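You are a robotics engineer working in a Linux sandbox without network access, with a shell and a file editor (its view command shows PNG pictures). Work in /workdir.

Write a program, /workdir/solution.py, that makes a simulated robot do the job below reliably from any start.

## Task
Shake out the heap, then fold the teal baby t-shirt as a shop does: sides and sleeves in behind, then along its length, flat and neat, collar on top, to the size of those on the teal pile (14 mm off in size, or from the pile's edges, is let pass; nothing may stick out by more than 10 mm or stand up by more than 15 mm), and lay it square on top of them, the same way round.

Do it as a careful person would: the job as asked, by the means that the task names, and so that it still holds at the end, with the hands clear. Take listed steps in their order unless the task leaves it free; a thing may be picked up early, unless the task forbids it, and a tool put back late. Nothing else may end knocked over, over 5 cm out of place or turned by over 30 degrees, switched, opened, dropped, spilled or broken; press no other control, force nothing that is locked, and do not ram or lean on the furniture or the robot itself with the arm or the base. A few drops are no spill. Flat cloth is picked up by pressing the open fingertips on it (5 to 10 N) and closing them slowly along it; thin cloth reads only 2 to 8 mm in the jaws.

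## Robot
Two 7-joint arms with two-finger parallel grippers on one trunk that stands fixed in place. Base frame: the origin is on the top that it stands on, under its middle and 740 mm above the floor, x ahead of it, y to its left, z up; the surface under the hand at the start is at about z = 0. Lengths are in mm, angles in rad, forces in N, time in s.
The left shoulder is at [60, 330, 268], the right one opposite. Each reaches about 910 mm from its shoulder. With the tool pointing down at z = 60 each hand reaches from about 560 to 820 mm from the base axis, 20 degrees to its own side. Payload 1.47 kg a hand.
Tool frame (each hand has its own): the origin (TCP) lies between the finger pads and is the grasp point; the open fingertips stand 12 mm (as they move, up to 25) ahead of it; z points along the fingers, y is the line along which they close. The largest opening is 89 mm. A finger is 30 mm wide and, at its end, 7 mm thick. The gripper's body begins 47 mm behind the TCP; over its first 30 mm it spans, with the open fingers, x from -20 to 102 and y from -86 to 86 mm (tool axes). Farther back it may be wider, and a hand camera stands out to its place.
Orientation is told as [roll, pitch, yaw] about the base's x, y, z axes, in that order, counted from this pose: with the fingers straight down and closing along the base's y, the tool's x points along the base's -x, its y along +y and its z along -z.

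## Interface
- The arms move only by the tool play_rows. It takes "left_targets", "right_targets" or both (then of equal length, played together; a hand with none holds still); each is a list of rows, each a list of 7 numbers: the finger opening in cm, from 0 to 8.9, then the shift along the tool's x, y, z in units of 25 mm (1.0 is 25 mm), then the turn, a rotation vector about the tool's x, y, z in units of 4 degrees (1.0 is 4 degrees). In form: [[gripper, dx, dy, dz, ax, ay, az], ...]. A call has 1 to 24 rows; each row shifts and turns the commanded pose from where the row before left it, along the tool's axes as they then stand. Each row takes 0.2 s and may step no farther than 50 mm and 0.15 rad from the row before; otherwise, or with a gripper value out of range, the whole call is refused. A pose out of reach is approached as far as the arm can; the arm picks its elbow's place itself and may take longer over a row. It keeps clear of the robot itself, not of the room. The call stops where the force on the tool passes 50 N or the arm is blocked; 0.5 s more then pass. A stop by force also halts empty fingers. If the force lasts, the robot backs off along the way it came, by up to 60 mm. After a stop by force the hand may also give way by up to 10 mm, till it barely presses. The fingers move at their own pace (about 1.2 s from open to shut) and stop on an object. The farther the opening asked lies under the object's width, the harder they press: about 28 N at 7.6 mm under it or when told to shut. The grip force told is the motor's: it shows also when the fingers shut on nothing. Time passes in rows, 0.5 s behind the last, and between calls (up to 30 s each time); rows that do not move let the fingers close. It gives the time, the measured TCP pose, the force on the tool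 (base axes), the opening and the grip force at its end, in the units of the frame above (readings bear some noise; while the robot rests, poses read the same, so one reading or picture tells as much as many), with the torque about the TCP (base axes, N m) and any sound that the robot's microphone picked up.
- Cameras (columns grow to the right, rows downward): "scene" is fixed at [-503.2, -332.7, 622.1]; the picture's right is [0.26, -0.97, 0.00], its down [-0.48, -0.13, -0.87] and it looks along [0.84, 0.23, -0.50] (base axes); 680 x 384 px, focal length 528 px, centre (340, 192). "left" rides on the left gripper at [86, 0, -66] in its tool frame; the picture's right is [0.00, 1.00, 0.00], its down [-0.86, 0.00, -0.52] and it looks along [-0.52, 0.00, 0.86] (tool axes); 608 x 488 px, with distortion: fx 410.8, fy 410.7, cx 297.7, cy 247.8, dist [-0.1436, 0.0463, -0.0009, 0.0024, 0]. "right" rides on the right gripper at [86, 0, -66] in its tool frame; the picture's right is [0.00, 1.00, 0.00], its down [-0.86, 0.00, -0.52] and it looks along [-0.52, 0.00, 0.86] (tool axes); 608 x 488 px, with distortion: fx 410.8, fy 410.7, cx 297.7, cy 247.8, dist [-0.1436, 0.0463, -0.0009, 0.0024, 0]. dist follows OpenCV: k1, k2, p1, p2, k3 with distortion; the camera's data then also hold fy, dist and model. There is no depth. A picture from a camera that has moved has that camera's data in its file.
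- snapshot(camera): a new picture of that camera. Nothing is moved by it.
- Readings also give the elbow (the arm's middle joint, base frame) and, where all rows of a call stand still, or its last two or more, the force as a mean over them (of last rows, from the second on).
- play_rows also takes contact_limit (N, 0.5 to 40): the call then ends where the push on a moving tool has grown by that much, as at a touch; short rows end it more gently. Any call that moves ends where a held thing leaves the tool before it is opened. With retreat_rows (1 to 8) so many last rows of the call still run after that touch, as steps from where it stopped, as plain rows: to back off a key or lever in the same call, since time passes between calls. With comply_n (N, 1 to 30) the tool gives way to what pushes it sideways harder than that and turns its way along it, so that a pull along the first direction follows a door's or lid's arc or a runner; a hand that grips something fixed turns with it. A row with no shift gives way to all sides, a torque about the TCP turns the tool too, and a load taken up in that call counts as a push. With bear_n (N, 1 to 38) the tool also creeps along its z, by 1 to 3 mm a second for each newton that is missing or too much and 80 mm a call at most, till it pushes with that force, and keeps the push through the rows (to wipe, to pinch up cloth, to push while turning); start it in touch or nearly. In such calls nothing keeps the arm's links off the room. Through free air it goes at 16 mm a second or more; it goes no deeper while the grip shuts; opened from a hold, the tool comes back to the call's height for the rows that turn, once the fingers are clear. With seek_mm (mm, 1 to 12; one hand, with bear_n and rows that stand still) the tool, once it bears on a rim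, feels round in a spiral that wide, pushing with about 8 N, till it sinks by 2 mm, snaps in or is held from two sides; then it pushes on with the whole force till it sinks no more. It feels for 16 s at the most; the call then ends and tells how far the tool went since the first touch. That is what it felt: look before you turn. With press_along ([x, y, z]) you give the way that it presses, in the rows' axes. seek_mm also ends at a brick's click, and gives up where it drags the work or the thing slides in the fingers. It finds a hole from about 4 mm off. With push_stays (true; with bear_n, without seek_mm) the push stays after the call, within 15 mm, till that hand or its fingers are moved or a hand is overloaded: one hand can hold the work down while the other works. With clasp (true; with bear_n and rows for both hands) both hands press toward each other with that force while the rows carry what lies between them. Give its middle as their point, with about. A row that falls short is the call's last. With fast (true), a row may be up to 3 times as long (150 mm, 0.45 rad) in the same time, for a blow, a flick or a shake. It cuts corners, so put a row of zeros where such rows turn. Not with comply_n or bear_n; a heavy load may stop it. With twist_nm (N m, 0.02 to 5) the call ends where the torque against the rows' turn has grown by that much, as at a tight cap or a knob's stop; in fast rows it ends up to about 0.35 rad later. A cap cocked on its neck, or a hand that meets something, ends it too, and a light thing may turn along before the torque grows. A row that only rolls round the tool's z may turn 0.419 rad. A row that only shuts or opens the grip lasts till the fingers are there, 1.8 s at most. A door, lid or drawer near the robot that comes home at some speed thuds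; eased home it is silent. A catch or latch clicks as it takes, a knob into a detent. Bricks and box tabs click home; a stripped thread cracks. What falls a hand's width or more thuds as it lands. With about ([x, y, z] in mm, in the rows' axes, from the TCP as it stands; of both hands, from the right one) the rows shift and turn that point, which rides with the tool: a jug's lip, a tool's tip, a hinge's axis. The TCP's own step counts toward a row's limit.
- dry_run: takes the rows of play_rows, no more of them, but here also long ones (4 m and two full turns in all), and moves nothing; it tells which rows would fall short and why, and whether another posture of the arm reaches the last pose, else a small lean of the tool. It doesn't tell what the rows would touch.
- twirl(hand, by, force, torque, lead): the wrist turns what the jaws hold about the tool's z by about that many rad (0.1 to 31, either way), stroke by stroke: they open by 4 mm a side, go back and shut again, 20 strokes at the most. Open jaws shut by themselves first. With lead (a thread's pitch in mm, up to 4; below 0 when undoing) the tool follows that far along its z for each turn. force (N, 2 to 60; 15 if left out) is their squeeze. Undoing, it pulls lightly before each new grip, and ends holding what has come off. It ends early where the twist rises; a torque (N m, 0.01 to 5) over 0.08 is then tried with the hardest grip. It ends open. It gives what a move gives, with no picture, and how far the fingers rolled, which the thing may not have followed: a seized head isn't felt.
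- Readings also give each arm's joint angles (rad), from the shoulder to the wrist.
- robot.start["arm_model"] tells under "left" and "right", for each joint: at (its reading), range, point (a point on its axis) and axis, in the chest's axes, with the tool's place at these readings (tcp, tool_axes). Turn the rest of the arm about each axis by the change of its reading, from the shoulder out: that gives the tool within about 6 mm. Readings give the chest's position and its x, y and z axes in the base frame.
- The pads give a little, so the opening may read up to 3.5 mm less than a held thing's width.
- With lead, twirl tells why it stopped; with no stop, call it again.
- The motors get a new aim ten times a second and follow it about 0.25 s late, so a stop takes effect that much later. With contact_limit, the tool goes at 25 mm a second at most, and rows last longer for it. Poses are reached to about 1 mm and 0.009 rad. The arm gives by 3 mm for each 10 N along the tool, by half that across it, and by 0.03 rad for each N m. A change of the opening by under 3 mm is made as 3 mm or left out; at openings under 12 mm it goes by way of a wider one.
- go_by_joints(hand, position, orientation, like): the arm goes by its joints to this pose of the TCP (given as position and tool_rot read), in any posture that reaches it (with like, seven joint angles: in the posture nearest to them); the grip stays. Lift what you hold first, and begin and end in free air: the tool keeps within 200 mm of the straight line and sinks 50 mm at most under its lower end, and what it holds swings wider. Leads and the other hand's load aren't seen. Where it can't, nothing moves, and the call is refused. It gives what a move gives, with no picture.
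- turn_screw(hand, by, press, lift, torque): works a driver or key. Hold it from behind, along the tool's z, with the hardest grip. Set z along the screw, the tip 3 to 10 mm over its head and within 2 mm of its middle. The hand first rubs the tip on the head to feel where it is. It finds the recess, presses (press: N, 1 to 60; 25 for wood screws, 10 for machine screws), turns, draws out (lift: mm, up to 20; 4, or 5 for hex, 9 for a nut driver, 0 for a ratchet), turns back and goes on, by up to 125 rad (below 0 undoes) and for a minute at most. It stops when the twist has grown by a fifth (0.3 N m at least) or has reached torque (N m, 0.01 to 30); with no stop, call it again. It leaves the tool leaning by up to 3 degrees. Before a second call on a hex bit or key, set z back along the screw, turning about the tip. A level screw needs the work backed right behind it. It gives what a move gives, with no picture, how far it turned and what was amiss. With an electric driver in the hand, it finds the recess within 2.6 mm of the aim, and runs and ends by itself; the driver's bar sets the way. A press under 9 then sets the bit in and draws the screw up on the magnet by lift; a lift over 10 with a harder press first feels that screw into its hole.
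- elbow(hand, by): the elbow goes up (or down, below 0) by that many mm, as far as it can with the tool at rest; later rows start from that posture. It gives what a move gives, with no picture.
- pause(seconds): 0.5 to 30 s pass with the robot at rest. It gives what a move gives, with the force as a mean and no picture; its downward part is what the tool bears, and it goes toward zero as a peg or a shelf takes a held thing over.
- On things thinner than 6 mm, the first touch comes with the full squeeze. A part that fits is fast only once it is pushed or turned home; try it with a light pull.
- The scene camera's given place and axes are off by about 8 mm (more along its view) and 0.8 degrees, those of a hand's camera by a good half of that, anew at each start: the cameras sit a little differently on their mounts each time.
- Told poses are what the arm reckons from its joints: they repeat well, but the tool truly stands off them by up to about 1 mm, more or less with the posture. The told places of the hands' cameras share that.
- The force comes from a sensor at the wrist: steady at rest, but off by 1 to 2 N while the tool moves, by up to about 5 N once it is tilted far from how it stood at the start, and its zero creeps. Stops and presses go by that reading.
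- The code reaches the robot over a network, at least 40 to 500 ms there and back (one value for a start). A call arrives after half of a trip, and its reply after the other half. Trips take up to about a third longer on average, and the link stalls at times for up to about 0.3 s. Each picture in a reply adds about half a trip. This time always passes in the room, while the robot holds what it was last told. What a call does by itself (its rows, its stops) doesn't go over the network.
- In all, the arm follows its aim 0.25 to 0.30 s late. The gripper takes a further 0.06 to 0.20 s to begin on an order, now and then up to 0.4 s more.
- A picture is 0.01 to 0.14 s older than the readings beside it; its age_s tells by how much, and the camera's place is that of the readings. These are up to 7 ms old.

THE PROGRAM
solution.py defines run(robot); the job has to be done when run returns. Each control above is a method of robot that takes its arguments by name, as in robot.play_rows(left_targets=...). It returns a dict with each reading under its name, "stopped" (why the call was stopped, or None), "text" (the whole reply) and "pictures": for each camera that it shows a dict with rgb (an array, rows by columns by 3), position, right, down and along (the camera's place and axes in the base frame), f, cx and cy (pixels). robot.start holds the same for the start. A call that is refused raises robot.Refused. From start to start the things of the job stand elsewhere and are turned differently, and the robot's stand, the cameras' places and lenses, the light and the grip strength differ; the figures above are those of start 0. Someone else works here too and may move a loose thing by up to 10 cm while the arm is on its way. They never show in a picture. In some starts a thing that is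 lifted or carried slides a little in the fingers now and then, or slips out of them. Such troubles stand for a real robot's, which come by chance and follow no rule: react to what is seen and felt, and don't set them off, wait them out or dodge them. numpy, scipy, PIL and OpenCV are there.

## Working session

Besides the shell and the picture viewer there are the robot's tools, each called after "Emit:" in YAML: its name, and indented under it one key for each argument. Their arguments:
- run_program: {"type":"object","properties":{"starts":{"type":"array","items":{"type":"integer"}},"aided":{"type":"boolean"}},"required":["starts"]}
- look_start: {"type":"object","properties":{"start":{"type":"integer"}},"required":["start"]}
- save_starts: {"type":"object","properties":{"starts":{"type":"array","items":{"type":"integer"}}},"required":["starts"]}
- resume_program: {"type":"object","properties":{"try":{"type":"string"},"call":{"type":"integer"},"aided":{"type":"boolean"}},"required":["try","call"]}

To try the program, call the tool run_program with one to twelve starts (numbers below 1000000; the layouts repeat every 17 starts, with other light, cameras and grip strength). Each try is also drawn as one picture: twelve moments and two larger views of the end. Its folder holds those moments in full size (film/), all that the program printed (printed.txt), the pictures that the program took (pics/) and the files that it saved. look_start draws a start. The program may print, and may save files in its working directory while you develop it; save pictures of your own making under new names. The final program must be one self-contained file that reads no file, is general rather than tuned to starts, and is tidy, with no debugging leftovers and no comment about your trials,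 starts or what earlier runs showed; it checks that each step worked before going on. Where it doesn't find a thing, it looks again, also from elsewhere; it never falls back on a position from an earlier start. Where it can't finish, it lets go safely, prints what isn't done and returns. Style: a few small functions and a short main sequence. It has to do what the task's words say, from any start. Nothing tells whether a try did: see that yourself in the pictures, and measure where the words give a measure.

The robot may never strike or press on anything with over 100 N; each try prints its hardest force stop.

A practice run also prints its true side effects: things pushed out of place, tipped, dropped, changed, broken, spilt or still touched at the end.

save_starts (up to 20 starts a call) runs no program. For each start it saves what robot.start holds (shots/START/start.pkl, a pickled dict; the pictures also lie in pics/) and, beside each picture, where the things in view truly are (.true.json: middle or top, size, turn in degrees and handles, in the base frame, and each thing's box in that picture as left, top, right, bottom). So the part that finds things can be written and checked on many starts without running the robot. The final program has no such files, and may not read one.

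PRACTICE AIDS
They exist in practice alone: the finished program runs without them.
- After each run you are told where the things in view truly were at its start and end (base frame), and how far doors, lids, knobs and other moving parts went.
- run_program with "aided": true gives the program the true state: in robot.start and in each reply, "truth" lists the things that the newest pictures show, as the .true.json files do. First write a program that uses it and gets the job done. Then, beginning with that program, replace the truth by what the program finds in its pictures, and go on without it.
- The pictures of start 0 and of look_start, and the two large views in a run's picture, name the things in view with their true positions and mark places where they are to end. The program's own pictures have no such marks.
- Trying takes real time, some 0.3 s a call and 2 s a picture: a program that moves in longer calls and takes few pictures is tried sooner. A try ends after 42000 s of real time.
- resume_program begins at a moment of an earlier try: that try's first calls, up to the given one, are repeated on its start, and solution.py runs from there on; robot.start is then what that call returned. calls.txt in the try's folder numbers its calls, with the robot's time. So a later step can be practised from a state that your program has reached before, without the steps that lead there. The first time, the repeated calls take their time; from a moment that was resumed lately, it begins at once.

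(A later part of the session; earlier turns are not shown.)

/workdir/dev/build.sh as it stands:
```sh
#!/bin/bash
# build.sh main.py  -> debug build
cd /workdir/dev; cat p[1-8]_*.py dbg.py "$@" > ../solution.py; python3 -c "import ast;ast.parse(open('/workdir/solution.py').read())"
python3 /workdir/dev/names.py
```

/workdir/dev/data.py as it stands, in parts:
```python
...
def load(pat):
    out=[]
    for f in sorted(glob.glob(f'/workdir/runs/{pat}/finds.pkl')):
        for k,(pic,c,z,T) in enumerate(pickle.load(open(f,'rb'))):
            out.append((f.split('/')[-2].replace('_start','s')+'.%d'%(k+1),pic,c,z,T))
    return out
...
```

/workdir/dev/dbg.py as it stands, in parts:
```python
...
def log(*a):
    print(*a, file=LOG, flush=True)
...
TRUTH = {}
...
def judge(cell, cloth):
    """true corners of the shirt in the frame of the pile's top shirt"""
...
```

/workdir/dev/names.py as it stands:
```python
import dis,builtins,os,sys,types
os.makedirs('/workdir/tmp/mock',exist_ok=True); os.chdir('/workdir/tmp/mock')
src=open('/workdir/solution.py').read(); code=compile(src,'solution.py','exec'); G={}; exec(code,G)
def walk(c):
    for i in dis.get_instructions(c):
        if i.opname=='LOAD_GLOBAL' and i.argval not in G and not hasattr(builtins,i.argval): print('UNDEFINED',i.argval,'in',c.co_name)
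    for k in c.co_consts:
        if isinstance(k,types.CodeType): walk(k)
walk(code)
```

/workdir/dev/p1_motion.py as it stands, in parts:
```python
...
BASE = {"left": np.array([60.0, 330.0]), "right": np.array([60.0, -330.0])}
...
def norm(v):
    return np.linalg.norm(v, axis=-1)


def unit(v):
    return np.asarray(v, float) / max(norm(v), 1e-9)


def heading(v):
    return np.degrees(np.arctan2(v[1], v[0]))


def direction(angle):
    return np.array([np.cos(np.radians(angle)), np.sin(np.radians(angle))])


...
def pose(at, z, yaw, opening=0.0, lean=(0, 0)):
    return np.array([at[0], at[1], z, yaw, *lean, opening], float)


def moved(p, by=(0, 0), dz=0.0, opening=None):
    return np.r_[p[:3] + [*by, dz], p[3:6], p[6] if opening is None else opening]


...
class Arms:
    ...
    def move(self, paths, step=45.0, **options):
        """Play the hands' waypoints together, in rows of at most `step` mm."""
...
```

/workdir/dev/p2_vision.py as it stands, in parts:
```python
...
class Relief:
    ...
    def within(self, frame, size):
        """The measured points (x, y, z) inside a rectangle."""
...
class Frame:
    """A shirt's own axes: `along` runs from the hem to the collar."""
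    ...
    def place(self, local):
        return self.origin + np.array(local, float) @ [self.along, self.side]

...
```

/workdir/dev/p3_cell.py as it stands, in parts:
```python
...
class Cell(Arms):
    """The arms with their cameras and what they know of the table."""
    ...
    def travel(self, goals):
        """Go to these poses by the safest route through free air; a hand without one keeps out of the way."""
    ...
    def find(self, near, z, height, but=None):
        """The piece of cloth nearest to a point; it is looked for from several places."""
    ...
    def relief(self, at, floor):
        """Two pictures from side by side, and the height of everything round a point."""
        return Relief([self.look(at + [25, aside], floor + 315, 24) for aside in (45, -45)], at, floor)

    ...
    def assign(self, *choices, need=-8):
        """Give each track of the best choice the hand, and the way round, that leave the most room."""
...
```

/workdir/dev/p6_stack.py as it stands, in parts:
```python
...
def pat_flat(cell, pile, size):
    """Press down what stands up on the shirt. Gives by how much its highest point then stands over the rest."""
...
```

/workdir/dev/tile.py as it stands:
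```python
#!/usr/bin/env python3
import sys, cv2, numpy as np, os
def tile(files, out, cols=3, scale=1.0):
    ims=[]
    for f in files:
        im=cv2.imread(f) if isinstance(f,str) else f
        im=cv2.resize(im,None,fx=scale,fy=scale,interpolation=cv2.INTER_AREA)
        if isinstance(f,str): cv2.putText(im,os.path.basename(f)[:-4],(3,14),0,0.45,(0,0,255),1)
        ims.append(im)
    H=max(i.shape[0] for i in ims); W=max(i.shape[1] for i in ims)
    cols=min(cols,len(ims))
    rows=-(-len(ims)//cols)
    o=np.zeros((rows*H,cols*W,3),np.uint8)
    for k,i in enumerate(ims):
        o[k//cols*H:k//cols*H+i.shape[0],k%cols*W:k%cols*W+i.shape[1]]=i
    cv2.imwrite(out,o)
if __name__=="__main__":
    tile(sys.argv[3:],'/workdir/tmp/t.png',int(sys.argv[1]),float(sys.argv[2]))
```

View /workdir/tmp/t.png

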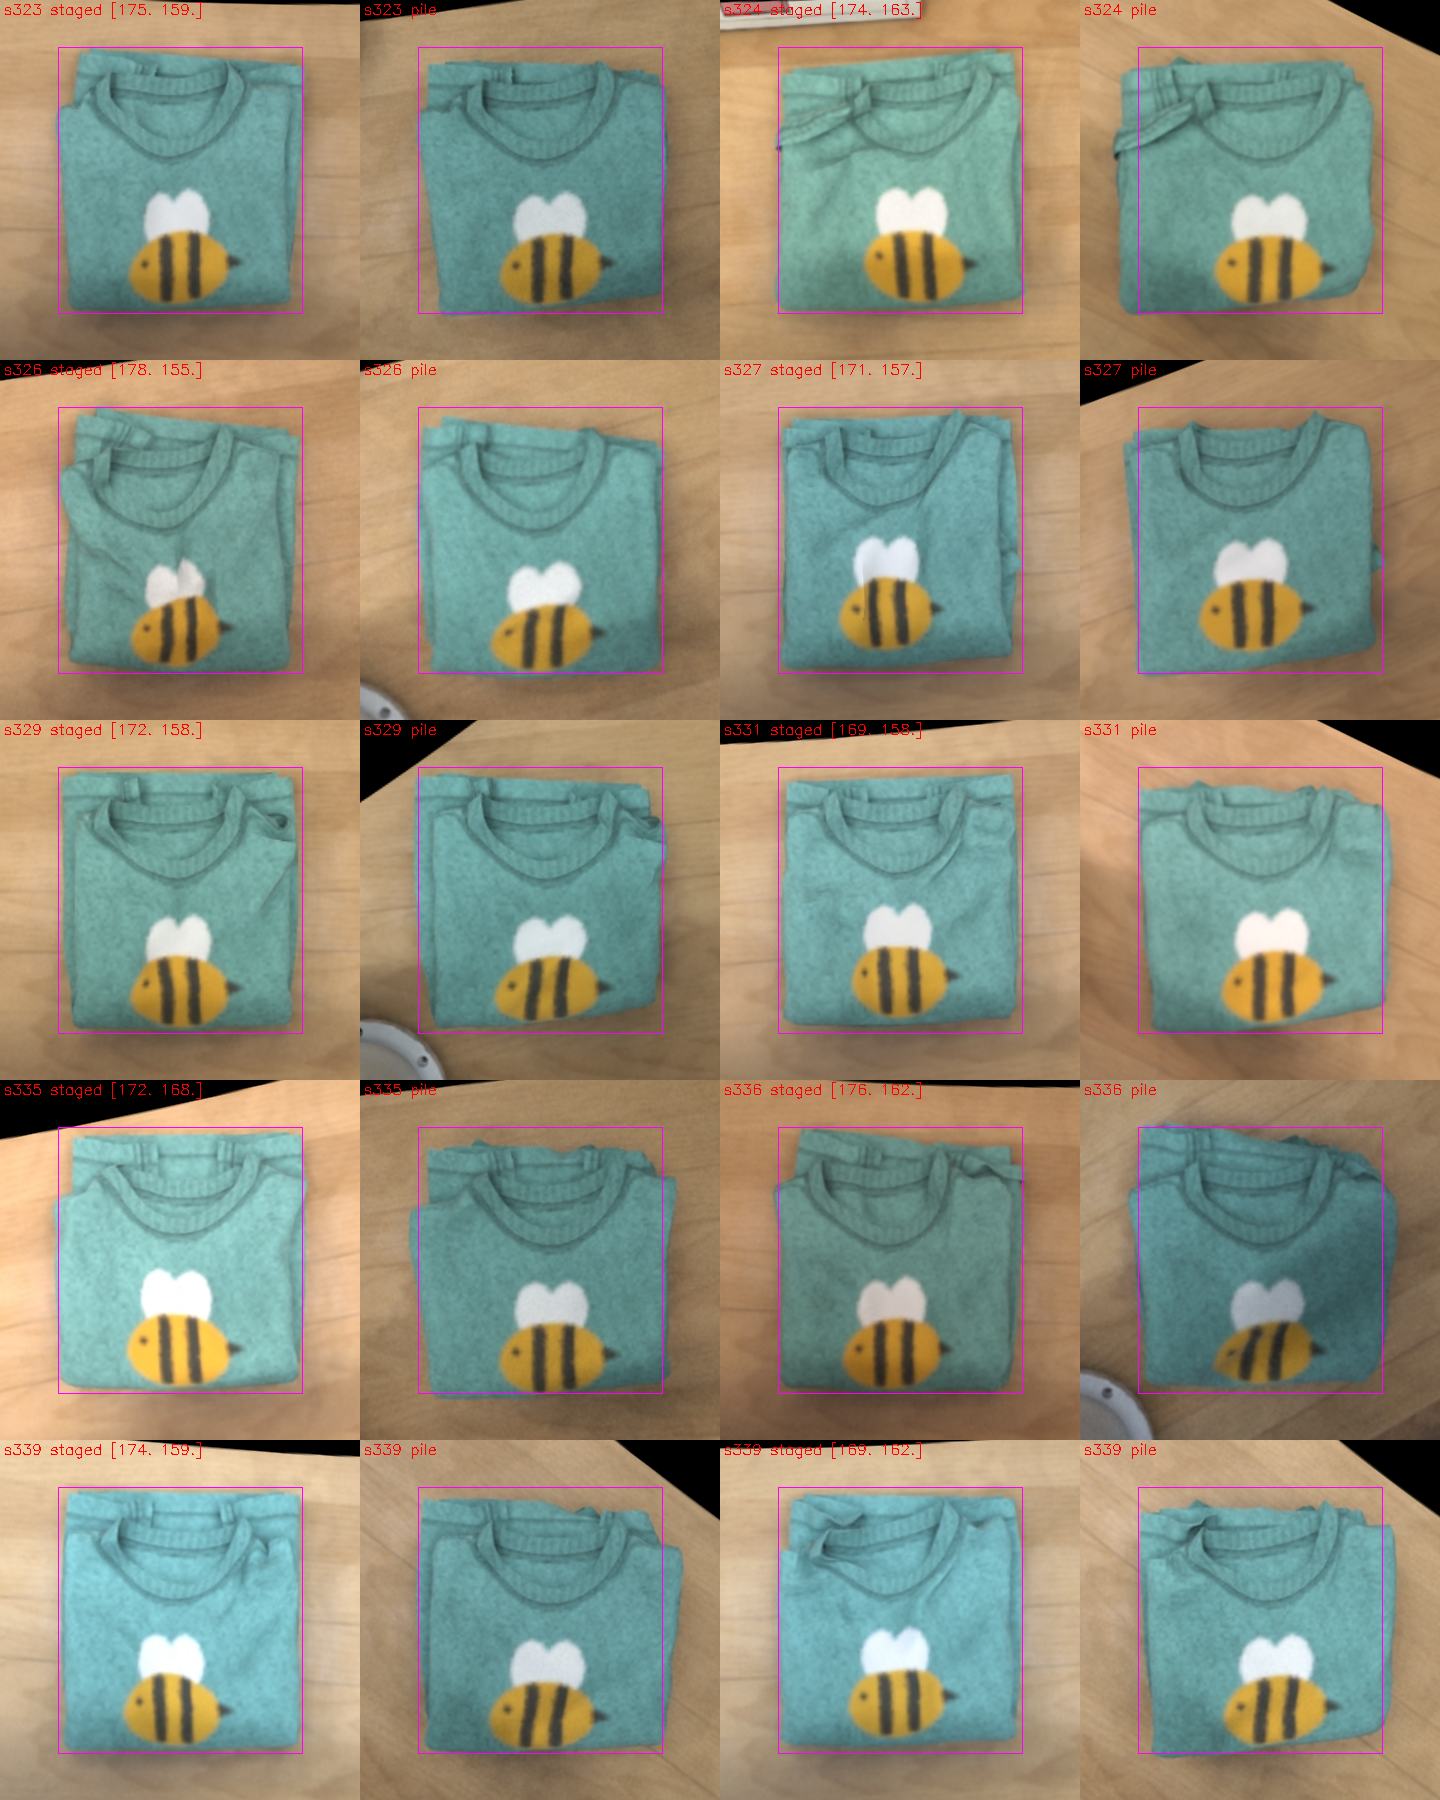

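```bash
cd /workdir; cat dev/x0.py; cat dev/x4.py; grep -h "^strip" runs/037_*/log.txt | cut -c1-200; grep -n -A28 "^staged" runs/037_start336/log.txt | cut -c1-220 | head -60
```

```text
V = dict(short=10, sleeve_z=10, two=True, bend=14, drawn=58, bias=[0, 0], shoulder=0, lays=9, tent=46, tent_dz=2.5, spread=66,
         flicks=[(55, 0, 30), (-55, 0, 30), (55, 0, 30), (-55, 0, 30), (0, 0, 70), (0, 0, -50), (0, 0, 70), (0, 0, -50)])
def resumed(robot, folder):
    cell = Cell(robot)
    cell.__dict__.update(pickle.load(open("/workdir/runs/%s/cell.pkl" % folder, "rb")))
    cell.room = cell.room.astype(float)
    return cell
def watch(cell, tag, hand="left"):
    side_shot(cell, hand, tag)
def press(cell, hand, at, yaw, opening=OPEN, z=45, force=5):
    cell.travel({hand: pose(at, tip(opening) + z + 40, yaw, opening)})
    cell.move({hand: cell.shifted(hand, dz=-40)}, step=12)
    cell.move({hand: cell.shifted(hand, dz=-44)}, step=4, contact_limit=force)
def stereo(cell, at, z):
    for d in (-45, 45):
        cell.travel({"right": view_pose(np.array(at) + [25, d], 300 + z, 180, 24)})
        SAVED.append((cell.picture("right"), np.array(at), z, dict(TRUTH)))
    pickle.dump(SAVED, open("finds.pkl", "wb"))
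import re
def run(robot):
    k = int(np.argmin(norm(np.array(STARTS) - robot.start["right_position"])))
    cell = resumed(robot, "026_start%d" % k)
    seq = []
    for line in open("/workdir/runs/026_start%d/log.txt" % k):
        if line.startswith("  mv"):
            g = {dict(l="left", r="right")[h]: np.array(eval(v), float) for h, v in re.findall(r"([lr]) cmd(\[[^\]]*\])", line)}
            for p in g.values(): p[2] = max(p[2], 150)
            if not seq or any(h not in seq[-1] or norm(g[h][:5] - seq[-1][h][:5]) > 3 for h in g): seq.append(g)
    seq = seq[12:]
    J = lambda h: np.array(cell.reading[h + "_joint angles"])
    def reset(h):
        at = cell.at[h]; easy = easy_yaw(h, at)
        like = [-SIDE[h] * np.radians(easy - 180), 0, 0, 2, 0, 1.4, SIDE[h] * np.radians(at[3] - easy)]
        t = cell.reading["time_s"]; j = J(h)
        try:
            cell.reading = robot.go_by_joints(hand=h, position=list(cell.reading[h + "_position"]), orientation=list(cell.reading[h + "_tool_rot"]), like=[float(v) for v in like])
            log("RESET", h, j.round(2), "->", J(h).round(2), "dt %.1f" % (cell.reading["time_s"] - t), np.round(cell.reading[h + "_position"] - at[:3], 1), cell.reading["text"][-200:].replace("\n", " "))
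            cell.sync(h)
        except robot.Refused as e:
            log("REFUSED", h, e)
    for variant in (1, 2):
        log("VARIANT", variant)
        cell.travel({}); [reset(h) for h in HANDS]
        for g in seq:
            try:
                cell.travel(g)
            except Setback as e:
                log("SB", e)
            log("J", *[np.round(J(h)[[0, 1, 2, 4, 6]], 1) for h in HANDS])
            for h in HANDS:
                if abs(J(h)[2]) > 0.4:
                    if variant == 1:
                        t = cell.reading["time_s"]; j = J(h)
                        cell.reading = robot.elbow(hand=h, by=200)
                        log("ELBOW", h, j.round(2), "->", J(h).round(2), "dt %.1f" % (cell.reading["time_s"] - t), np.round(cell.reading[h + "_position"] - cell.at[h][:3], 1), cell.reading["text"][-200:].replace("\n", " "))
                    elif "left" in g and g["left"][4] > 15:
                        reset(h)
strip [348. 150.] [90.  8.] [[-73, 72], [-76, 74], [-77, 74], [-76, 75], [-75, 75], [-74, 74], [-77, 74], [-82, 74]]
strip [349. 150.] [62.  6.] [[-72, 74], [-76, 76], [-78, 76], [-76, 75], [-74, 75], [-74, 74], [-77, 74], [-83, 73]]
strip [345. 160.] [90.  5.] [[-80, 74], [-78, 77], [-76, 79], [-80, 80], [-81, 80], [-80, 80], [-82, 79], [-81, 79]]
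strip [345. 160.] [63.  5.] [[-78, 76], [-77, 80], [-76, 80], [-80, 80], [-80, 80], [-80, 79], [-82, 79], [-81, 77]]
strip [344. 148.] [87.  5.] [[-76, 70], [-76, 72], [-77, 74], [-76, 75], [-74, 74], [-73, 72], [-73, 70], [-72, 68]]
strip [348. 149.] [60.  3.] [[-77, 71], [-76, 73], [-78, 74], [-77, 75], [-74, 74], [-74, 72], [-74, 71], [-73, 69]]
strip [347. 153.] [88. 17.] [[-79, 73], [-77, 76], [-77, 77], [-76, 77], [-76, 76], [-74, 75], [-73, 73], [-72, 73]]
strip [348. 153.] [60. 20.] [[-79, 73], [-78, 76], [-77, 77], [-77, 77], [-77, 77], [-75, 75], [-75, 74], [-73, 74]]
strip [350. 150.] [90. -3.] [[-74, 78], [-76, 78], [-77, 77], [-76, 76], [-75, 75], [-73, 74], [-75, 74], [-75, 75]]
strip [350. 151.] [63. -2.] [[-75, 78], [-76, 78], [-77, 78], [-77, 77], [-76, 76], [-75, 74], [-77, 74], [-77, 74]]
strip [341. 154.] [85.  3.] [[-74, 75], [-76, 77], [-77, 78], [-77, 78], [-77, 77], [-76, 77], [-78, 78], [-76, 78]]
strip [346. 151.] [87. -6.] [[-70, 77], [-73, 77], [-76, 77], [-76, 76], [-76, 75], [-74, 75], [-76, 74], [-78, 72]]
strip [344. 154.] [109.  41.] [[-70, 77], [-74, 78], [-77, 79], [-77, 78], [-77, 77], [-76, 77], [-78, 76], [-80, 76]]
strip [344. 155.] [63. 48.] [[-70, 76], [-74, 79], [-77, 79], [-78, 78], [-77, 77], [-76, 76], [-78, 77], [-79, 76]]
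strip [345. 153.] [88. -5.] [[-75, 73], [-77, 75], [-77, 76], [-76, 76], [-77, 77], [-77, 77], [-79, 78], [-80, 78]]
strip [347. 153.] [60. -5.] [[-74, 73], [-77, 75], [-77, 76], [-77, 76], [-77, 76], [-76, 77], [-79, 77], [-80, 77]]
strip [349. 154.] [90.  7.] [[-74, 73], [-75, 76], [-75, 77], [-77, 77], [-77, 77], [-77, 78], [-79, 78], [-80, 80]]
strip [349. 155.] [62.  9.] [[-73, 73], [-75, 77], [-76, 78], [-78, 77], [-78, 77], [-77, 77], [-80, 78], [-80, 79]]
strip [344. 156.] [90. -6.] [[-72, 73], [-76, 78], [-79, 79], [-78, 78], [-78, 78], [-78, 78], [-79, 77], [-81, 77]]
strip [345. 158.] [102.  32.] [[-74, 81], [-78, 81], [-80, 80], [-80, 79], [-79, 79], [-77, 77], [-80, 76], [-82, 77]]
strip [344. 158.] [61. 33.] [[-73, 82], [-78, 81], [-79, 81], [-79, 80], [-79, 79], [-78, 78], [-80, 77], [-83, 76]]
strip [348. 156.] [102.  12.] [[-72, 78], [-76, 79], [-78, 78], [-78, 78], [-78, 77], [-77, 78], [-79, 76], [-77, 78]]
strip [348. 155.] [62. 13.] [[-73, 78], [-77, 79], [-79, 79], [-79, 78], [-78, 77], [-77, 78], [-78, 77], [-77, 78]]
strip [347. 156.] [97. -2.] [[-73, 74], [-75, 76], [-78, 78], [-79, 78], [-78, 79], [-78, 78], [-81, 77], [-80, 79]]
strip [344. 157.] [63. -4.] [[-74, 75], [-76, 78], [-78, 79], [-79, 79], [-78, 78], [-78, 77], [-81, 77], [-79, 78]]
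149:staged [-5. -4.] bee 151.0
150-collar 0.81
151-  assign least 2 {'right': [248.0, -89.0, 7.0, 183.0]}
152-  mv t=291.0 real=1981 l cmd[187, -20, 415, 180, -20, 0, 89] got[182, -20, 426] yaw180 w88.8 F[0, 0, 0] r cmd[260, -460, 328, 180, 0, 0, 89] got[260, -460, 341] yaw180 w88.4 F[0, 0, -1] 
153-  mv swing left [260, 460, 415, 180, 0, 0, 89] dt3.1 J[-0.6, -0.7, -0.0, 2.1, -0.0, 1.8, -0.6] 
154-  mv swing right [248, -89, 245, 183, 1, -14, 44] dt2.3 J[0.8, -0.8, -0.1, 2.6, 0.2, 1.1, 0.7] 
155-  mv t=297.4 real=1988 l cmd[260, 460, 328, 180, 0, 0, 89] got[260, 460, 340] yaw-180 w88.8 F[1, 0, 0] r cmd[248, -89, 112, 183, 1, -14, 44] got[248, -95, 135] yaw-177 w44.5 F[0, 0, -1] 
156-  mv t=301.9 real=2068 r cmd[247, -67, 1, 183, 1, -14, 0] got[249, -70, 30] yaw-177 w7.2 F[1, 1, 9] 
157-T drag0 [[322, 10, 14], [316, -55, 22], [251, 11, 9], [239, -31, 8]] [307, 0, 8] 0.27 top 37.0
158-T   piles []
159-  mv t=307.5 real=2250 r cmd[159, -468, 125, 148, -6, -10, 0] got[157, -473, 149] yaw148 w6.8 F[0, 0, -1] 
160-T drag1 [[248, -486, 24], [213, -511, 109], [177, -460, 44], [161, -455, 82]] [223, -477, 65] 0.17 top 151.0
161-T   piles [([126, -529, 30], -30), ([134, -530, 10], -32)]
162-  mv t=310.4 real=2355 r cmd[94, -584, 52, 148, -17, -30, 0] got[87, -596, 71] yaw149 w6.8 F[1, 0, 0] 
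163-T drag2 [[222, -534, 57], [158, -609, 63], [145, -520, 47], [114, -542, 49]] [178, -557, 51] 0.29 top 79.0
164-T   piles [([126, -529, 30], -30), ([134, -530, 10], -32)]
165-  mv t=312.9 real=2420 r cmd[64, -636, 152, 148, -17, -30, 26] got[57, -649, 173] yaw148 w25.6 F[1, -1, 0] 
166-  mv t=314.4 real=2421 l cmd[260, 460, 328, 180, 0, 0, 89] got[260, 460, 340] yaw-180 w88.8 F[1, 0, 0] r cmd[64, -636, 245, 148, -17, -30, 26] got[57, -649, 266] yaw148 w25.6 F[0, 0, 0] 
167-  mv swing right [136, -528, 277, 180, -20, 0, 89] dt2.5 J[-1.5, -1.0, -0.1, 2.6, 0.3, 1.5, -1.6] 
168-  mv t=318.2 real=2425 l cmd[260, 460, 328, 180, 0, 0, 89] got[260, 460, 340] yaw-180 w88.8 F[1, 0, 0] r cmd[136, -528, 277, 180, -20, 0, 89] got[132, -528, 289] yaw-180 w78.4 F[0, 0, 0] 
169-   truth [[223, -534, 57], [157, -612, 63], [145, -519, 47], [114, -542, 50]] [177, -559, 53] 0.3 top 79.0 corners [[21, -551, 49], [136, -630, 46], [246, -507, 48], [94, -427, 50]]
170-find 12 [ 127. -530.] 27433 whole up hem None misfit 47.6
171-ON PILE [-0. -9.] -2 0.72 beyond [ 3.  6. -5. 11.]
172-JUDGE corners [[-80, -72], [59, -82], [93, 79], [-79, 72]] own [[87, 44], [68, -56], [11, 18], [-4, -17]] neck [59. -0.] top 39.0 pile [126, -529, 30] -30
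173-  mv t=320.9 real=2429 l cmd[260, 460, 328, 180, 0, 0, 89] got[260, 460, 340] yaw-180 w88.8 F[0, 0, 0] r cmd[143, -483, 246, 180, -24, 0, 89] got[138, -484, 257] yaw-180 w88.8 F[0, 0, 0] 
174-   truth [[223, -534, 57], [157, -612, 63], [145, -519, 47], [114, -542, 50]] [177, -559, 53] 0.3 top 79.0 corners [[21, -551, 49], [136, -630, 46], [246, -507, 48], [94, -427, 50]]
175-  mv t=323.3 real=2432 l cmd[260, 460, 328, 180, 0, 0, 89] got[260, 460, 340] yaw-180 w88.8 F[0, 0, 0] r cmd[143, -573, 246, 180, -24, 0, 89] got[139, -574, 258] yaw-180 w88.8 F[0, 0, 0] 
176-   truth [[223, -534, 57], [157, -612, 63], [145, -519, 47], [114, -542, 50]] [177, -559, 53] 0.3 top 79.0 corners [[21, -551, 49], [136, -630, 46], [246, -507, 48], [94, -427, 50]]
177-RELIEF [14. 24. 33. 40.] [-47.  58.] true 39.0
--
491:staged [-12.  -6.] bee 138.0
492-collar 0.64
493-SWEEP
494-  assign least 29 {'right': [223.0, -10.0, 30.0, 355.0]}
495-  mv t=928.6 real=5543 l cmd[187, -20, 415, 180, -20, 0, 89] got[183, -20, 425] yaw180 w88.8 F[1, 0, 0] r cmd[260, -460, 328, 180, 0, 0, 89] got[260, -460, 341] yaw180 w88.8 F[0, 0, 0] 
496-  mv swing left [260, 460, 415, 180, 0, 0, 89] dt3.0 J[-0.6, -0.7, -0.0, 2.1, -0.0, 1.8, -0.6] 
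497-  mv swing right [223, -10, 245, 355, 0, 0, 70] dt2.7 J[1.1, -0.4, 0.0, 2.3, 0.0, 1.2, -2.0] 
498-  mv t=935.3 real=5548 l cmd[260, 460, 328, 180, 0, 0, 89] got[260, 460, 340] yaw-180 w88.8 F[0, 0, 0] r cmd[223, -10, 90, 355, 0, 0, 70] got[223, -10, 109] yaw-5 w69.9 F[0, -1, -1] 
499-  mv t=940.5 real=5576 r cmd[353, -23, 90, 355, 0, 0, 70] got[353, -23, 110] yaw-5 w69.9 F[0, 0, 0] 
500-  mv t=941.8 real=5578 l cmd[260, 460, 415, 180, 0, 0, 89] got[260, 460, 428] yaw180 w88.8 F[1, 0, 0] r cmd[353, -23, 245, 355, 0, 0, 70] got[353, -23, 264] yaw-5 w69.9 F[0, 0, 0] 
501-  mv swing right [260, -460, 328, 180, 0, 0, 89] dt2.7 J[-0.6, -0.8, 0.0, 2.4, -0.0, 1.6, -0.6] 
502-  mv swing left [188, -16, 415, 180, -20, 0, 89] dt3.0 J[1.4, -0.4, 0.0, 1.9, -0.3, 1.6, 1.4] 
503-  mv t=948.9 real=5584 l cmd[188, -16, 227, 180, -20, 0, 89] got[184, -16, 238] yaw180 w88.8 F[1, 0, 0] r cmd[260, -460, 328, 180, 0, 0, 89] got[260, -460, 341] yaw-180 w88.8 F[1, 0, 0] 
504-   truth [[344, 11, 11], [347, -54, 9], [279, 5, 9], [278, -61, 13]] [345, -17, 8] 0.28 top 33.0 corners [[187, 45, 16], [202, -115, 9], [357, -102, 2], [345, 57, 8]]
505-find 37 [270. -25.] 25675 whole up hem None misfit 51.2
506-packet [272. -25.] 6 [166. 160.]
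507:staged [-15.  -5.] bee 130.0
508-collar 0.77
509-ROUND SETBACK the folded shirt is not of the pile's size
510-  mv t=951.6 real=5587 l cmd[188, -16, 227, 180, -20, 0, 89] got[184, -16, 238] yaw180 w88.8 F[1, 0, 0] r cmd[260, -460, 328, 180, 0, 0, 89] got[260, -460, 341] yaw-180 w88.8 F[0, 0, -1] 
511-  mv t=952.7 real=5588 l cmd[188, -16, 245, 180, -20, 0, 89] got[184, -16, 257] yaw180 w88.8 F[1, 0, 0] r cmd[260, -460, 328, 180, 0, 0, 89] got[260, -460, 341] yaw-180 w88.8 F[0, 0, 0] 
512-  mv swing left [226, 100, 417, 180, -20, 0, 89] dt1.5 J[1.3, -0.7, -0.0, 2.1, -0.4, 1.6, 1.2] 
513-  mv t=955.4 real=5590 l cmd[226, 100, 417, 180, -20, 0, 89] got[221, 100, 428] yaw-180 w88.8 F[1, 0, 0] r cmd[226, -520, 417, 180, -20, 0, 89] got[222, -520, 429] yaw-180 w88.8 F[0, 0, 0] 
514-  mv swing left [275, 264, 317, 95, -2, 20, 89] dt4.4 J[-0.1, -1.0, 0.0, 2.5, 0.4, 1.6, -1.6] 
515-  mv swing right [275, -276, 317, 95, -2, 20, 89] dt3.9 J[0.4, -0.8, 0.1, 2.4, -0.2, 1.7, 2.0] 
516-  mv swing left [425, 66, 377, 265, -2, -20, 89] dt5.6 J[0.8, 0.1, -0.0, 1.4, -0.3, 1.8, 2.2] 
517-  mv swing right [425, -354, 377, 265, -2, -20, 89] dt5.1 J[-0.2, -0.3, -0.1, 1.9, 0.3, 1.6, -1.8] 
518-  mv swing left [226, 330, 417, 180, -20, 0, 89] dt3.8 J[0.0, -1.3, -0.0, 2.4, 0.0, 1.7, 0.0] 
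519-  mv swing right [226, -150, 417, 180, -20, 0, 89] dt3.8 J[0.9, -0.9, 0.1, 2.2, -0.2, 1.6, 1.0] 
520-pieces [([124.0, -531.0], 29284.0, np.float64(0.88), np.float64(0.86)), ([271.0, -26.0], 28399.5, np.float64(0.96), np.float64(0.94))]
```

```bash
cd /workdir; for d in runs/03[67]_start*; do echo "${d:5} $(grep -m1 '^   piles' $d/log.txt | cut -c9-) | $(grep -A1 -E '^T drag[12]' $d/log.txt | grep piles | cut -c10- | tr '\n' ' ')"; done | cut -c1-260; grep -A14 "^staged" runs/037_start324/log.txt | tail -15 | cut -c1-200
```

```text
036_start306  [([245, -573, 30], -9), ([253, -578, 10], -11)] | 
036_start309  [([178, -530, 30], -17), ([186, -537, 10], -19)] | 
036_start310  [([218, -594, 30], -21), ([226, -598, 10], -23)] |  [([218, -594, 30], -21), ([226, -598, 10], -23)]  [([218, -594, 30], -21), ([226, -598, 10], -23)] 
036_start311  [([179, -545, 30], -28), ([187, -547, 10], -30)] |  [([179, -545, 30], -28), ([187, -547, 10], -30)]  [([179, -545, 30], -28), ([187, -547, 10], -30)] 
036_start313  [([167, -495, 30], -19), ([175, -500, 10], -22)] |  [([167, -495, 30], -19), ([175, -500, 10], -22)]  [([166, -498, 30], -20), ([175, -500, 10], -22)] 
036_start315  [([222, -595, 30], 26), ([227, -583, 10], 23)] |  [([222, -595, 30], 26), ([227, -583, 10], 23)]  [([222, -595, 30], 26), ([227, -583, 10], 23)] 
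036_start317  [([227, -591, 30], -12), ([235, -597, 10], -15)] |  [([227, -591, 30], -12), ([235, -597, 10], -15)]  [([227, -591, 30], -12), ([235, -597, 10], -15)] 
036_start318  [([193, -559, 30], -8), ([201, -564, 10], -11)] | 
036_start319  [([126, -529, 30], -30), ([134, -530, 10], -32)] |  [([126, -529, 30], -30), ([134, -530, 10], -32)]  [([126, -529, 30], -30), ([134, -530, 10], -32)] 
036_start320  [([212, -564, 30], -2), ([220, -564, 10], -4)] |  [([212, -564, 30], -2), ([220, -564, 10], -4)]  [([212, -564, 30], -2), ([220, -564, 10], -4)] 
036_start321  [([201, -534, 30], 1), ([209, -531, 10], -2)] |  [([201, -534, 30], 1), ([209, -531, 10], -2)]  [([201, -534, 30], 1), ([209, -531, 10], -2)] 
036_start322  [([233, -581, 30], 37), ([235, -574, 10], 34)] | 
037_start323  [([245, -573, 30], -9), ([253, -578, 10], -11)] |  [([245, -573, 30], -9), ([253, -578, 10], -11)]  [([245, -573, 30], -9), ([253, -578, 10], -11)] 
037_start324  [([183, -528, 30], 27), ([188, -517, 10], 24)] |  [([183, -528, 30], 27), ([188, -517, 10], 24)]  [([189, -542, 30], 27), ([188, -517, 10], 24)] 
037_start325  [([52, -175, 30], 11), ([60, -163, 10], 9)] | 
037_start326  [([178, -530, 30], -17), ([186, -537, 10], -19)] |  [([178, -530, 30], -17), ([186, -537, 10], -19)]  [([178, -530, 30], -17), ([186, -537, 10], -19)] 
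037_start327  [([218, -594, 30], -21), ([226, -598, 10], -23)] |  [([218, -594, 30], -21), ([226, -598, 10], -23)]  [([218, -594, 30], -21), ([226, -598, 10], -23)] 
037_start329  [([202, -480, 30], -6), ([210, -483, 10], -9)] |  [([202, -480, 30], -6), ([210, -483, 10], -9)]  [([202, -480, 30], -6), ([210, -483, 10], -9)] 
037_start331  [([191, -510, 30], 26), ([196, -498, 10], 23)] |  [([191, -510, 30], 26), ([196, -498, 10], 23)]  [([191, -510, 30], 26), ([196, -498, 10], 23)] 
037_start332  [([222, -595, 30], 26), ([227, -583, 10], 23)] | 
037_start333  [([182, -533, 30], -4), ([191, -534, 10], -7)] | 
037_start335  [([193, -559, 30], -8), ([201, -564, 10], -11)] |  [([193, -559, 30], -8), ([201, -564, 10], -11)]  [([193, -559, 30], -8), ([201, -564, 10], -11)] 
037_start336  [([126, -529, 30], -30), ([134, -530, 10], -32)] |  [([126, -529, 30], -30), ([134, -530, 10], -32)]  [([126, -529, 30], -30), ([134, -530, 10], -32)] 
037_start339  [([233, -581, 30], 37), ([235, -574, 10], 34)] |  [([233, -581, 30], 37), ([235, -574, 10], 34)]  [([233, -581, 30], 37), ([235, -574, 10], 34)]  [([233, -581, 30], 37), ([235, -574, 10], 34)]  [([233, -581, 30], 37), ([235, -574, 10], 34)] 
staged [-4. -0.] bee 145.0
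collar 0.72
  assign least 4 {'right': [324.0, -79.0, 7.0, 176.0]}
  mv t=390.2 real=2601 l cmd[272, -9, 415, 180, -20, 0, 89] got[268, -10, 427] yaw-180 w88.8 F[0, 0, 0] r cmd[260, -460, 328, 180, 0, 0, 89] got[260, -460, 341] yaw180 w88.8 F[0, 0, 0] 
  mv swing left [260, 460, 415, 180, 0, 0, 89] dt2.9 J[-0.6, -0.7, -0.0, 2.1, -0.0, 1.8, -0.6] 
  mv swing right [324, -79, 245, 176, -1, -14, 44] dt2.3 J[0.6, -0.5, 0.0, 2.5, 0.2, 1.0, 0.6] 
  mv t=396.7 real=2608 l cmd[260, 460, 328, 180, 0, 0, 89] got[260, 460, 340] yaw-180 w88.8 F[0, 0, 0] r cmd[324, -79, 112, 176, -1, -14, 44] got[324, -86, 135] yaw177 w44.4 F[0, 0, 0] 
  mv t=400.7 real=2667 r cmd[326, -57, 1, 176, -1, -14, 0] got[328, -63, 30] yaw176 w6.8 F[0, -3, 12] 
T drag0 [[400, 23, 12], [407, -44, 10], [333, 34, 10], [305, -9, 9]] [396, -23, 6] 0.27 top 35.0
T   piles []
  mv t=407.4 real=2875 r cmd[152, -469, 126, 206, 5, -11, 0] got[154, -473, 150] yaw-154 w6.4 F[0, 1, 0] 
T drag1 [[210, -408, 19], [215, -446, 83], [147, -444, 26], [130, -463, 63]] [206, -426, 81] 0.17 top 149.0
T   piles [([183, -528, 30], 27), ([188, -517, 10], 24)]
  mv t=410.4 real=2980 r cmd[211, -589, 54, 206, 15, -31, 0] got[217, -601, 73] yaw-154 w6.4 F[0, 1, 0] 
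T drag2 [[223, -444, 52], [264, -523, 50], [168, -492, 48], [168, -532, 49]] [248, -514, 47] 0.29 top 77.0
```

```bash
cd /workdir; cat > dev/callat.sh <<'E'
#!/bin/bash
# callat.sh TRY tag : call number of the first move after the log tag
t=$(grep -A3 "^$2" runs/$1/log.txt | grep -m1 -o "mv t=[0-9.]*" | cut -d= -f2); awk -v t=$t '$2>=t-0.06 {print; exit}' runs/$1/calls.txt
E
chmod +x dev/callat.sh; for s in 336 339 327 335 324; do dev/callat.sh 037_start$s "T drag2"; grep -m1 "^pile" runs/037_start$s/log.txt; done
cat > dev/x5.py <<'E'
V = dict()
def check_time(c): pass
PILES = {}
import re, glob
def resumed(robot):
    for s in (336, 339, 327, 335, 324):
        text = open("/workdir/runs/037_start%d/log.txt" % s).read()
        got = re.search(r"T drag2.*?got(\[.*?\])", text, re.S)[1]
        if norm(np.array(eval(got)) - robot.start["right_position"]) < 3:
            cell = Cell(robot)
            cell.__dict__.update(pickle.load(open("/workdir/runs/037_start%d/cell.pkl" % s, "rb")))
            cell.room = cell.room.astype(float)
            m = re.search(r"^pile \[(.*?)\] (\S+) \[(.*?)\] (\S+)", text, re.M)
            cell.pile_top = float(m[4])
            return cell, Frame(np.array(m[1].split(), float), direction(float(m[2]))), np.array(m[3].split(), float)
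def overhang(cell, pile, size):
    cloth = cell.find(pile.origin, cell.pile_top + 10, 400)
    local = pile.local(cloth.outline)
    log("ON PILE beyond", (np.r_[local.max(0), -local.min(0)] - np.tile(size / 2, 2)).round())
    judge(cell, cloth)
    return local
def tuck_in(cell, local, pile, size, depth):
    beyond = np.abs(local) - size / 2
    i, axis = np.unravel_index(beyond.argmax(), beyond.shape)
    at = local[(beyond[:, axis] > beyond.max() - 4) & (norm(local - local[i]) < 30)].mean(0)
    at[axis] = np.sign(at[axis]) * size[axis] / 2
    out, at = np.sign(at[axis]) * (pile.along, pile.side)[axis], pile.place(at)
    away = at - min(BASE.values(), key=lambda base: norm(at - base))
    lean = np.clip((215 - norm(away)) / 4, 0, 22) * unit(away)
    track = [pose(at + d * out, cell.pile_top + z + 0.25 * norm(lean), heading(out) + 90, 0, lean) for d, z in ((36, 50), (36, 2.5), (7 - depth, 2.5), (20, 5), (20, 80))]
    log("TUCK", pile.local(at).round(), axis, lean.round())
    for hand, track in (cell.assign([track], need=-60) or {}).items():
        cell.travel({hand: moved(track[0], dz=40)})
        cell.move({hand: track}, step=9)
def run(robot):
    cell, pile, size = resumed(robot)
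    for phase in range(2):
        for k in range(4):
            local = overhang(cell, pile, size)
            if (np.abs(local) - size / 2).max() < 5 or k == 3: break
            tuck_in(cell, local, pile, size, 4)
        if phase == 0: pat_flat(cell, pile, size)
    points = cell.relief(pile.origin, cell.pile_top).within(pile, size - 12)
    log("RELIEF", np.percentile(points[:, 2] - cell.pile_top, [10, 50, 90, 99.5]).round(), "true", TRUTH.get("top_z", 0) - 40)
E
dev/build.sh x5.py
```

```text
148 312.9 s play_rows
pile [ 125. -528.] -29 [182. 165.] 38.0
154 315.6 s play_rows
pile [ 231. -583.] 36 [177. 164.] 38.0
170 381.3 s play_rows
pile [ 217. -592.] -21 [178. 164.] 38.0
169 381.1 s play_rows
pile [ 193. -560.] -8 [178. 164.] 38.0
192 413.3 s play_rows
pile [ 183. -531.] 26 [179. 163.] 39.5
```

Emit:
resume_program:
  try: "037_start336"
  call: 148
  aided: true

```text
start 336: the program ran to its end; ended at 535 s after 112 calls; force stops 0; side effects: none; picture: runs/039_start336/film.png
truly, at the start (base frame, mm): teal baby t-shirt middle [133.0, -106.0, 32.0], its own corners (two of the hem, then the upper outer ends) [[86.0, -142.0, 2.0], [119.0, -129.0, 2.0], [216.0, -157.0, 5.0], [98.0, -33.0, 6.0]], the middle of its top edge [217.0, -61.0, 8.0], 23% lying open; purple washcloth middle [469.0, -359.0, 28.0], its own corners [[479.0, -351.0, 11.0], [563.0, -323.0, 19.0], [568.0, -302.0, 27.0], [359.0, -298.0, 27.0]], 25% lying open; small wicker basket middle [463.0, -350.0, 35.0], turned -90.0 degrees; box leaflet middle [537.0, 180.0, 133.0], turned -90.0 degrees; filler leaflet middle [537.0, -670.0, 133.0], turned -90.0 degrees; folded baby t-shirt middle [126.0, -529.0, 30.0], turned -120.0 degrees; folded baby t-shirt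 middle [134.0, -530.0, 10.0], turned -122.0 degrees
truly, at the end (base frame, mm): teal baby t-shirt middle [115.0, -530.0, 51.0], its own corners (two of the hem, then the upper outer ends) [[221.0, -538.0, 57.0], [159.0, -615.0, 56.0], [143.0, -523.0, 47.0], [113.0, -547.0, 49.0]], the middle of its top edge [179.0, -560.0, 52.0], 31% lying open; folded baby t-shirt middle [126.0, -529.0, 30.0], turned -120.0 degrees; folded baby t-shirt middle [134.0, -530.0, 10.0], turned -122.0 degrees; filler leaflet middle [537.0, -670.0, 133.0], turned -90.0 degrees
```

```bash
cd /workdir; grep -E "ON PILE|JUDGE|TUCK|RELIEF|assign|SETB" runs/039_start336/log.txt | sed 's/own.*neck/neck/' | cut -c1-160; tail -1 runs/039_start336/log.txt | cut -c1-100; python3 dev/tile.py 4 0.7 runs/039_start336/o*judge.png
```

```text
ON PILE beyond [ 4.  6. -4. 13.]
JUDGE corners [[-80, -72], [59, -82], [93, 79], [-79, 72]] neck [59. -0.] top 39.0 pile [126, -529, 30] -30
TUCK [ 19. -82.] 1 [ 0. -0.]
  assign least -5 {'right': [85.0, -641.0, 88.0, -29.0]}
ON PILE beyond [ 4.  6. -3.  9.]
JUDGE corners [[-80, -72], [72, -69], [93, 79], [-80, 72]] neck [60.  1.] top 40.0 pile [126, -529, 30] -30
TUCK [ 23. -82.] 1 [ 0. -0.]
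  assign least -5 {'right': [88.0, -643.0, 88.0, -29.0]}
ON PILE beyond [ 4.  6. -4.  9.]
JUDGE corners [[-80, -72], [73, -70], [93, 79], [-80, 72]] neck [60.  1.] top 40.0 pile [126, -529, 30] -30
TUCK [ 24. -83.] 1 [ 0. -0.]
  assign least -5 {'right': [89.0, -643.0, 88.0, -29.0]}
ON PILE beyond [ 4.  6. -4.  8.]
JUDGE corners [[-80, -72], [73, -70], [93, 79], [-80, 72]] neck [60.  1.] top 40.0 pile [126, -529, 30] -30
RELIEF [14. 24. 33. 39.] [-49.  57.] true 40.0
  assign least 33 {'right': [110.0, -455.0, 83.0, 151.0]}
RELIEF [14. 22. 30. 36.] [-40. -63.] true 41.0
  assign least 38 {'right': [59.0, -564.0, 83.0, -29.0]}
RELIEF [14. 22. 28. 34.] [ 40. -65.] true 40.0
  assign least 38 {'right': [129.0, -604.0, 83.0, -29.0]}
RELIEF [14. 21. 27. 30.] [-28.  51.] true 30.0
ON PILE beyond [ 5.  3. -3. 12.]
JUDGE corners [[-81, -77], [75, -77], [94, 74], [-81, 68]] neck [61. -2.] top 30.0 pile [126, -529, 30] -30
TUCK [ 14. -82.] 1 [ 0. -0.]
  assign least -5 {'right': [80.0, -639.0, 88.0, -29.0]}
ON PILE beyond [ 5.  4. -3. 10.]
JUDGE corners [[-81, -77], [72, -80], [94, 74], [-81, 68]] neck [62. -1.] top 31.0 pile [126, -529, 30] -30
TUCK [ 33. -83.] 1 [ 0. -0.]
  assign least -5 {'right': [97.0, -648.0, 88.0, -29.0]}
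ON PILE beyond [ 5.  4. -3.  9.]
JUDGE corners [[-81, -77], [74, -76], [94, 74], [-81, 68]] neck [61. -0.] top 34.0 pile [126, -529, 30] -30
TUCK [ -4. -82.] 1 [ 0. -0.]
  assign least -5 {'right': [64.0, -630.0, 88.0, -29.0]}
ON PILE beyond [ 5.  4. -3.  9.]
JUDGE corners [[-81, -77], [75, -77], [94, 74], [-81, 68]] neck [61. -0.] top 33.0 pile [126, -529, 30] -30
RELIEF [12. 21. 27. 33.] true 33.0
RELIEF [12. 21. 27. 33.] true 33.0
```

View /workdir/tmp/t.png

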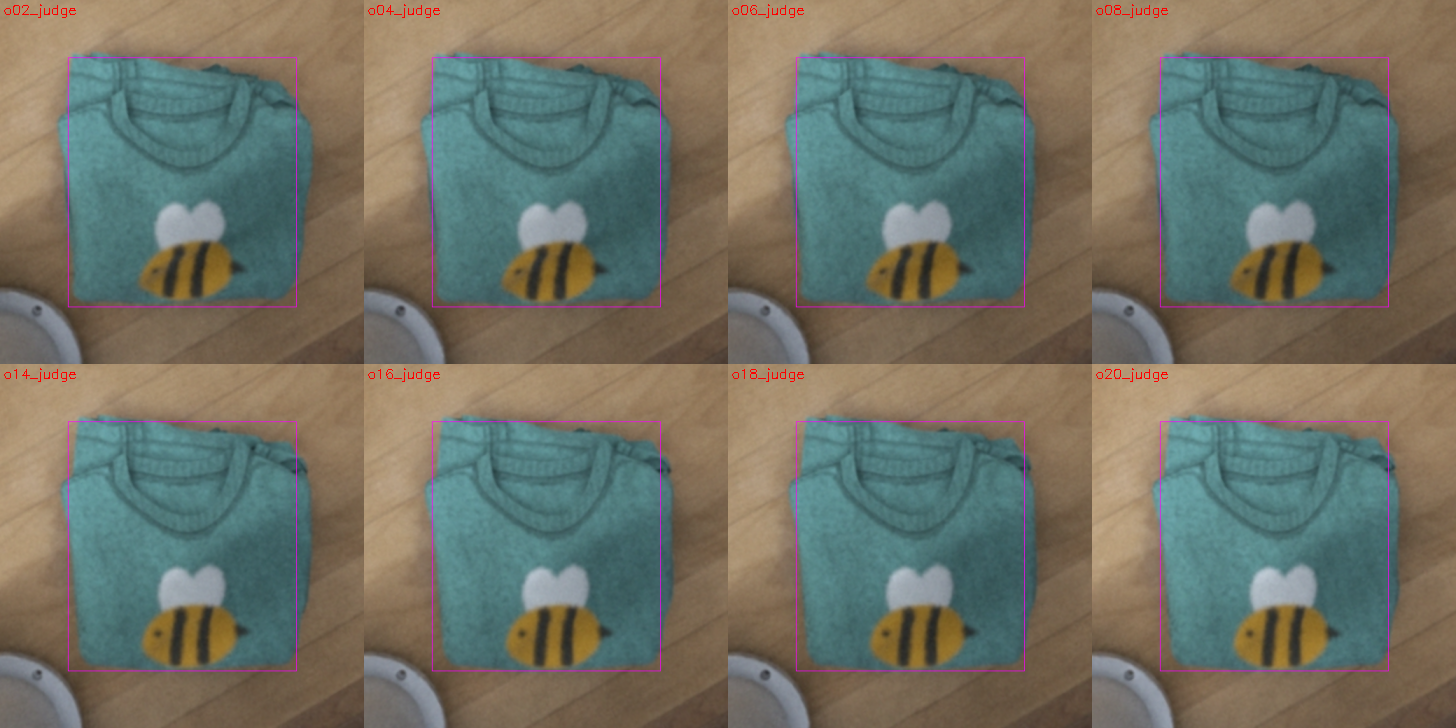

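```bash
cd /workdir; sed -i 's/tuck_in(cell, local, pile, size, 4)/tuck_in(cell, local, pile, size, 14)/' dev/x5.py; dev/build.sh x5.py; cat > dev/tk.sh <<'E'
#!/bin/bash
cd /workdir; d=$(ls -d runs/$1_*); grep -hE "ON PILE|JUDGE|TUCK|RELIEF|SETB" $d/log.txt | sed 's/own.*neck/neck/; s/JUDGE corners//' | awk '/^ON PILE/{printf "%s", $0; next} {print}' | cut -c1-190; python3 dev/tile.py 4 0.7 $d/o*judge.png
E
chmod +x dev/tk.sh
```

```text
(no output)
```

Emit:
resume_program:
  try: "037_start336"
  call: 148
  aided: true

```text
start 336: the program ran to its end; ended at 550 s after 128 calls; force stops 0; side effects: none; picture: runs/040_start336/film.png
truly, at the start (base frame, mm): teal baby t-shirt middle [133.0, -106.0, 32.0], its own corners (two of the hem, then the upper outer ends) [[86.0, -142.0, 2.0], [119.0, -129.0, 2.0], [216.0, -157.0, 5.0], [98.0, -33.0, 6.0]], the middle of its top edge [217.0, -61.0, 8.0], 23% lying open; purple washcloth middle [469.0, -359.0, 28.0], its own corners [[479.0, -351.0, 11.0], [563.0, -323.0, 19.0], [568.0, -302.0, 27.0], [359.0, -298.0, 27.0]], 25% lying open; small wicker basket middle [463.0, -350.0, 35.0], turned -90.0 degrees; box leaflet middle [537.0, 180.0, 133.0], turned -90.0 degrees; filler leaflet middle [537.0, -670.0, 133.0], turned -90.0 degrees; folded baby t-shirt middle [126.0, -529.0, 30.0], turned -120.0 degrees; folded baby t-shirt middle [134.0, -530.0, 10.0], turned -122.0 degrees
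truly, at the end (base frame, mm): teal baby t-shirt middle [120.0, -524.0, 52.0], its own corners (two of the hem, then the upper outer ends) [[225.0, -535.0, 56.0], [166.0, -607.0, 58.0], [147.0, -517.0, 47.0], [118.0, -541.0, 49.0]], the middle of its top edge [184.0, -554.0, 52.0], 30% lying open; folded baby t-shirt middle [129.0, -526.0, 30.0], turned -120.0 degrees; folded baby t-shirt middle [134.0, -529.0, 10.0], turned -122.0 degrees; filler leaflet middle [537.0, -670.0, 133.0], turned -90.0 degrees
```

Emit:
resume_program:
  try: "037_start327"
  call: 170
  aided: true

```text
start 327: the program ran to its end; ended at 573 s after 99 calls; force stops 0; side effects: none; picture: runs/041_start327/film.png
truly, at the start (base frame, mm): teal baby t-shirt middle [133.0, -106.0, 32.0], its own corners (two of the hem, then the upper outer ends) [[86.0, -142.0, 2.0], [119.0, -129.0, 2.0], [216.0, -157.0, 5.0], [98.0, -33.0, 6.0]], the middle of its top edge [217.0, -61.0, 8.0], 23% lying open; folded baby t-shirt middle [218.0, -594.0, 30.0], turned -111.0 degrees; filler leaflet middle [537.0, -670.0, 133.0], turned -90.0 degrees; folded baby t-shirt middle [226.0, -598.0, 10.0], turned -113.0 degrees; purple washcloth middle [469.0, -359.0, 28.0], its own corners [[479.0, -351.0, 11.0], [563.0, -323.0, 19.0], [568.0, -302.0, 27.0], [359.0, -298.0, 27.0]], 25% lying open; small wicker basket middle [463.0, -350.0, 35.0], turned -90.0 degrees; box leaflet middle [537.0, 180.0, 133.0], turned -90.0 degrees
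truly, at the end (base frame, mm): teal baby t-shirt middle [209.0, -587.0, 51.0], its own corners (two of the hem, then the upper outer ends) [[302.0, -573.0, 55.0], [270.0, -656.0, 48.0], [182.0, -660.0, 45.0], [223.0, -561.0, 48.0]], the middle of its top edge [282.0, -616.0, 48.0], 29% lying open; folded baby t-shirt middle [214.0, -597.0, 30.0], turned -113.0 degrees; folded baby t-shirt middle [226.0, -598.0, 10.0], turned -113.0 degrees; filler leaflet middle [537.0, -670.0, 133.0], turned -90.0 degrees
```

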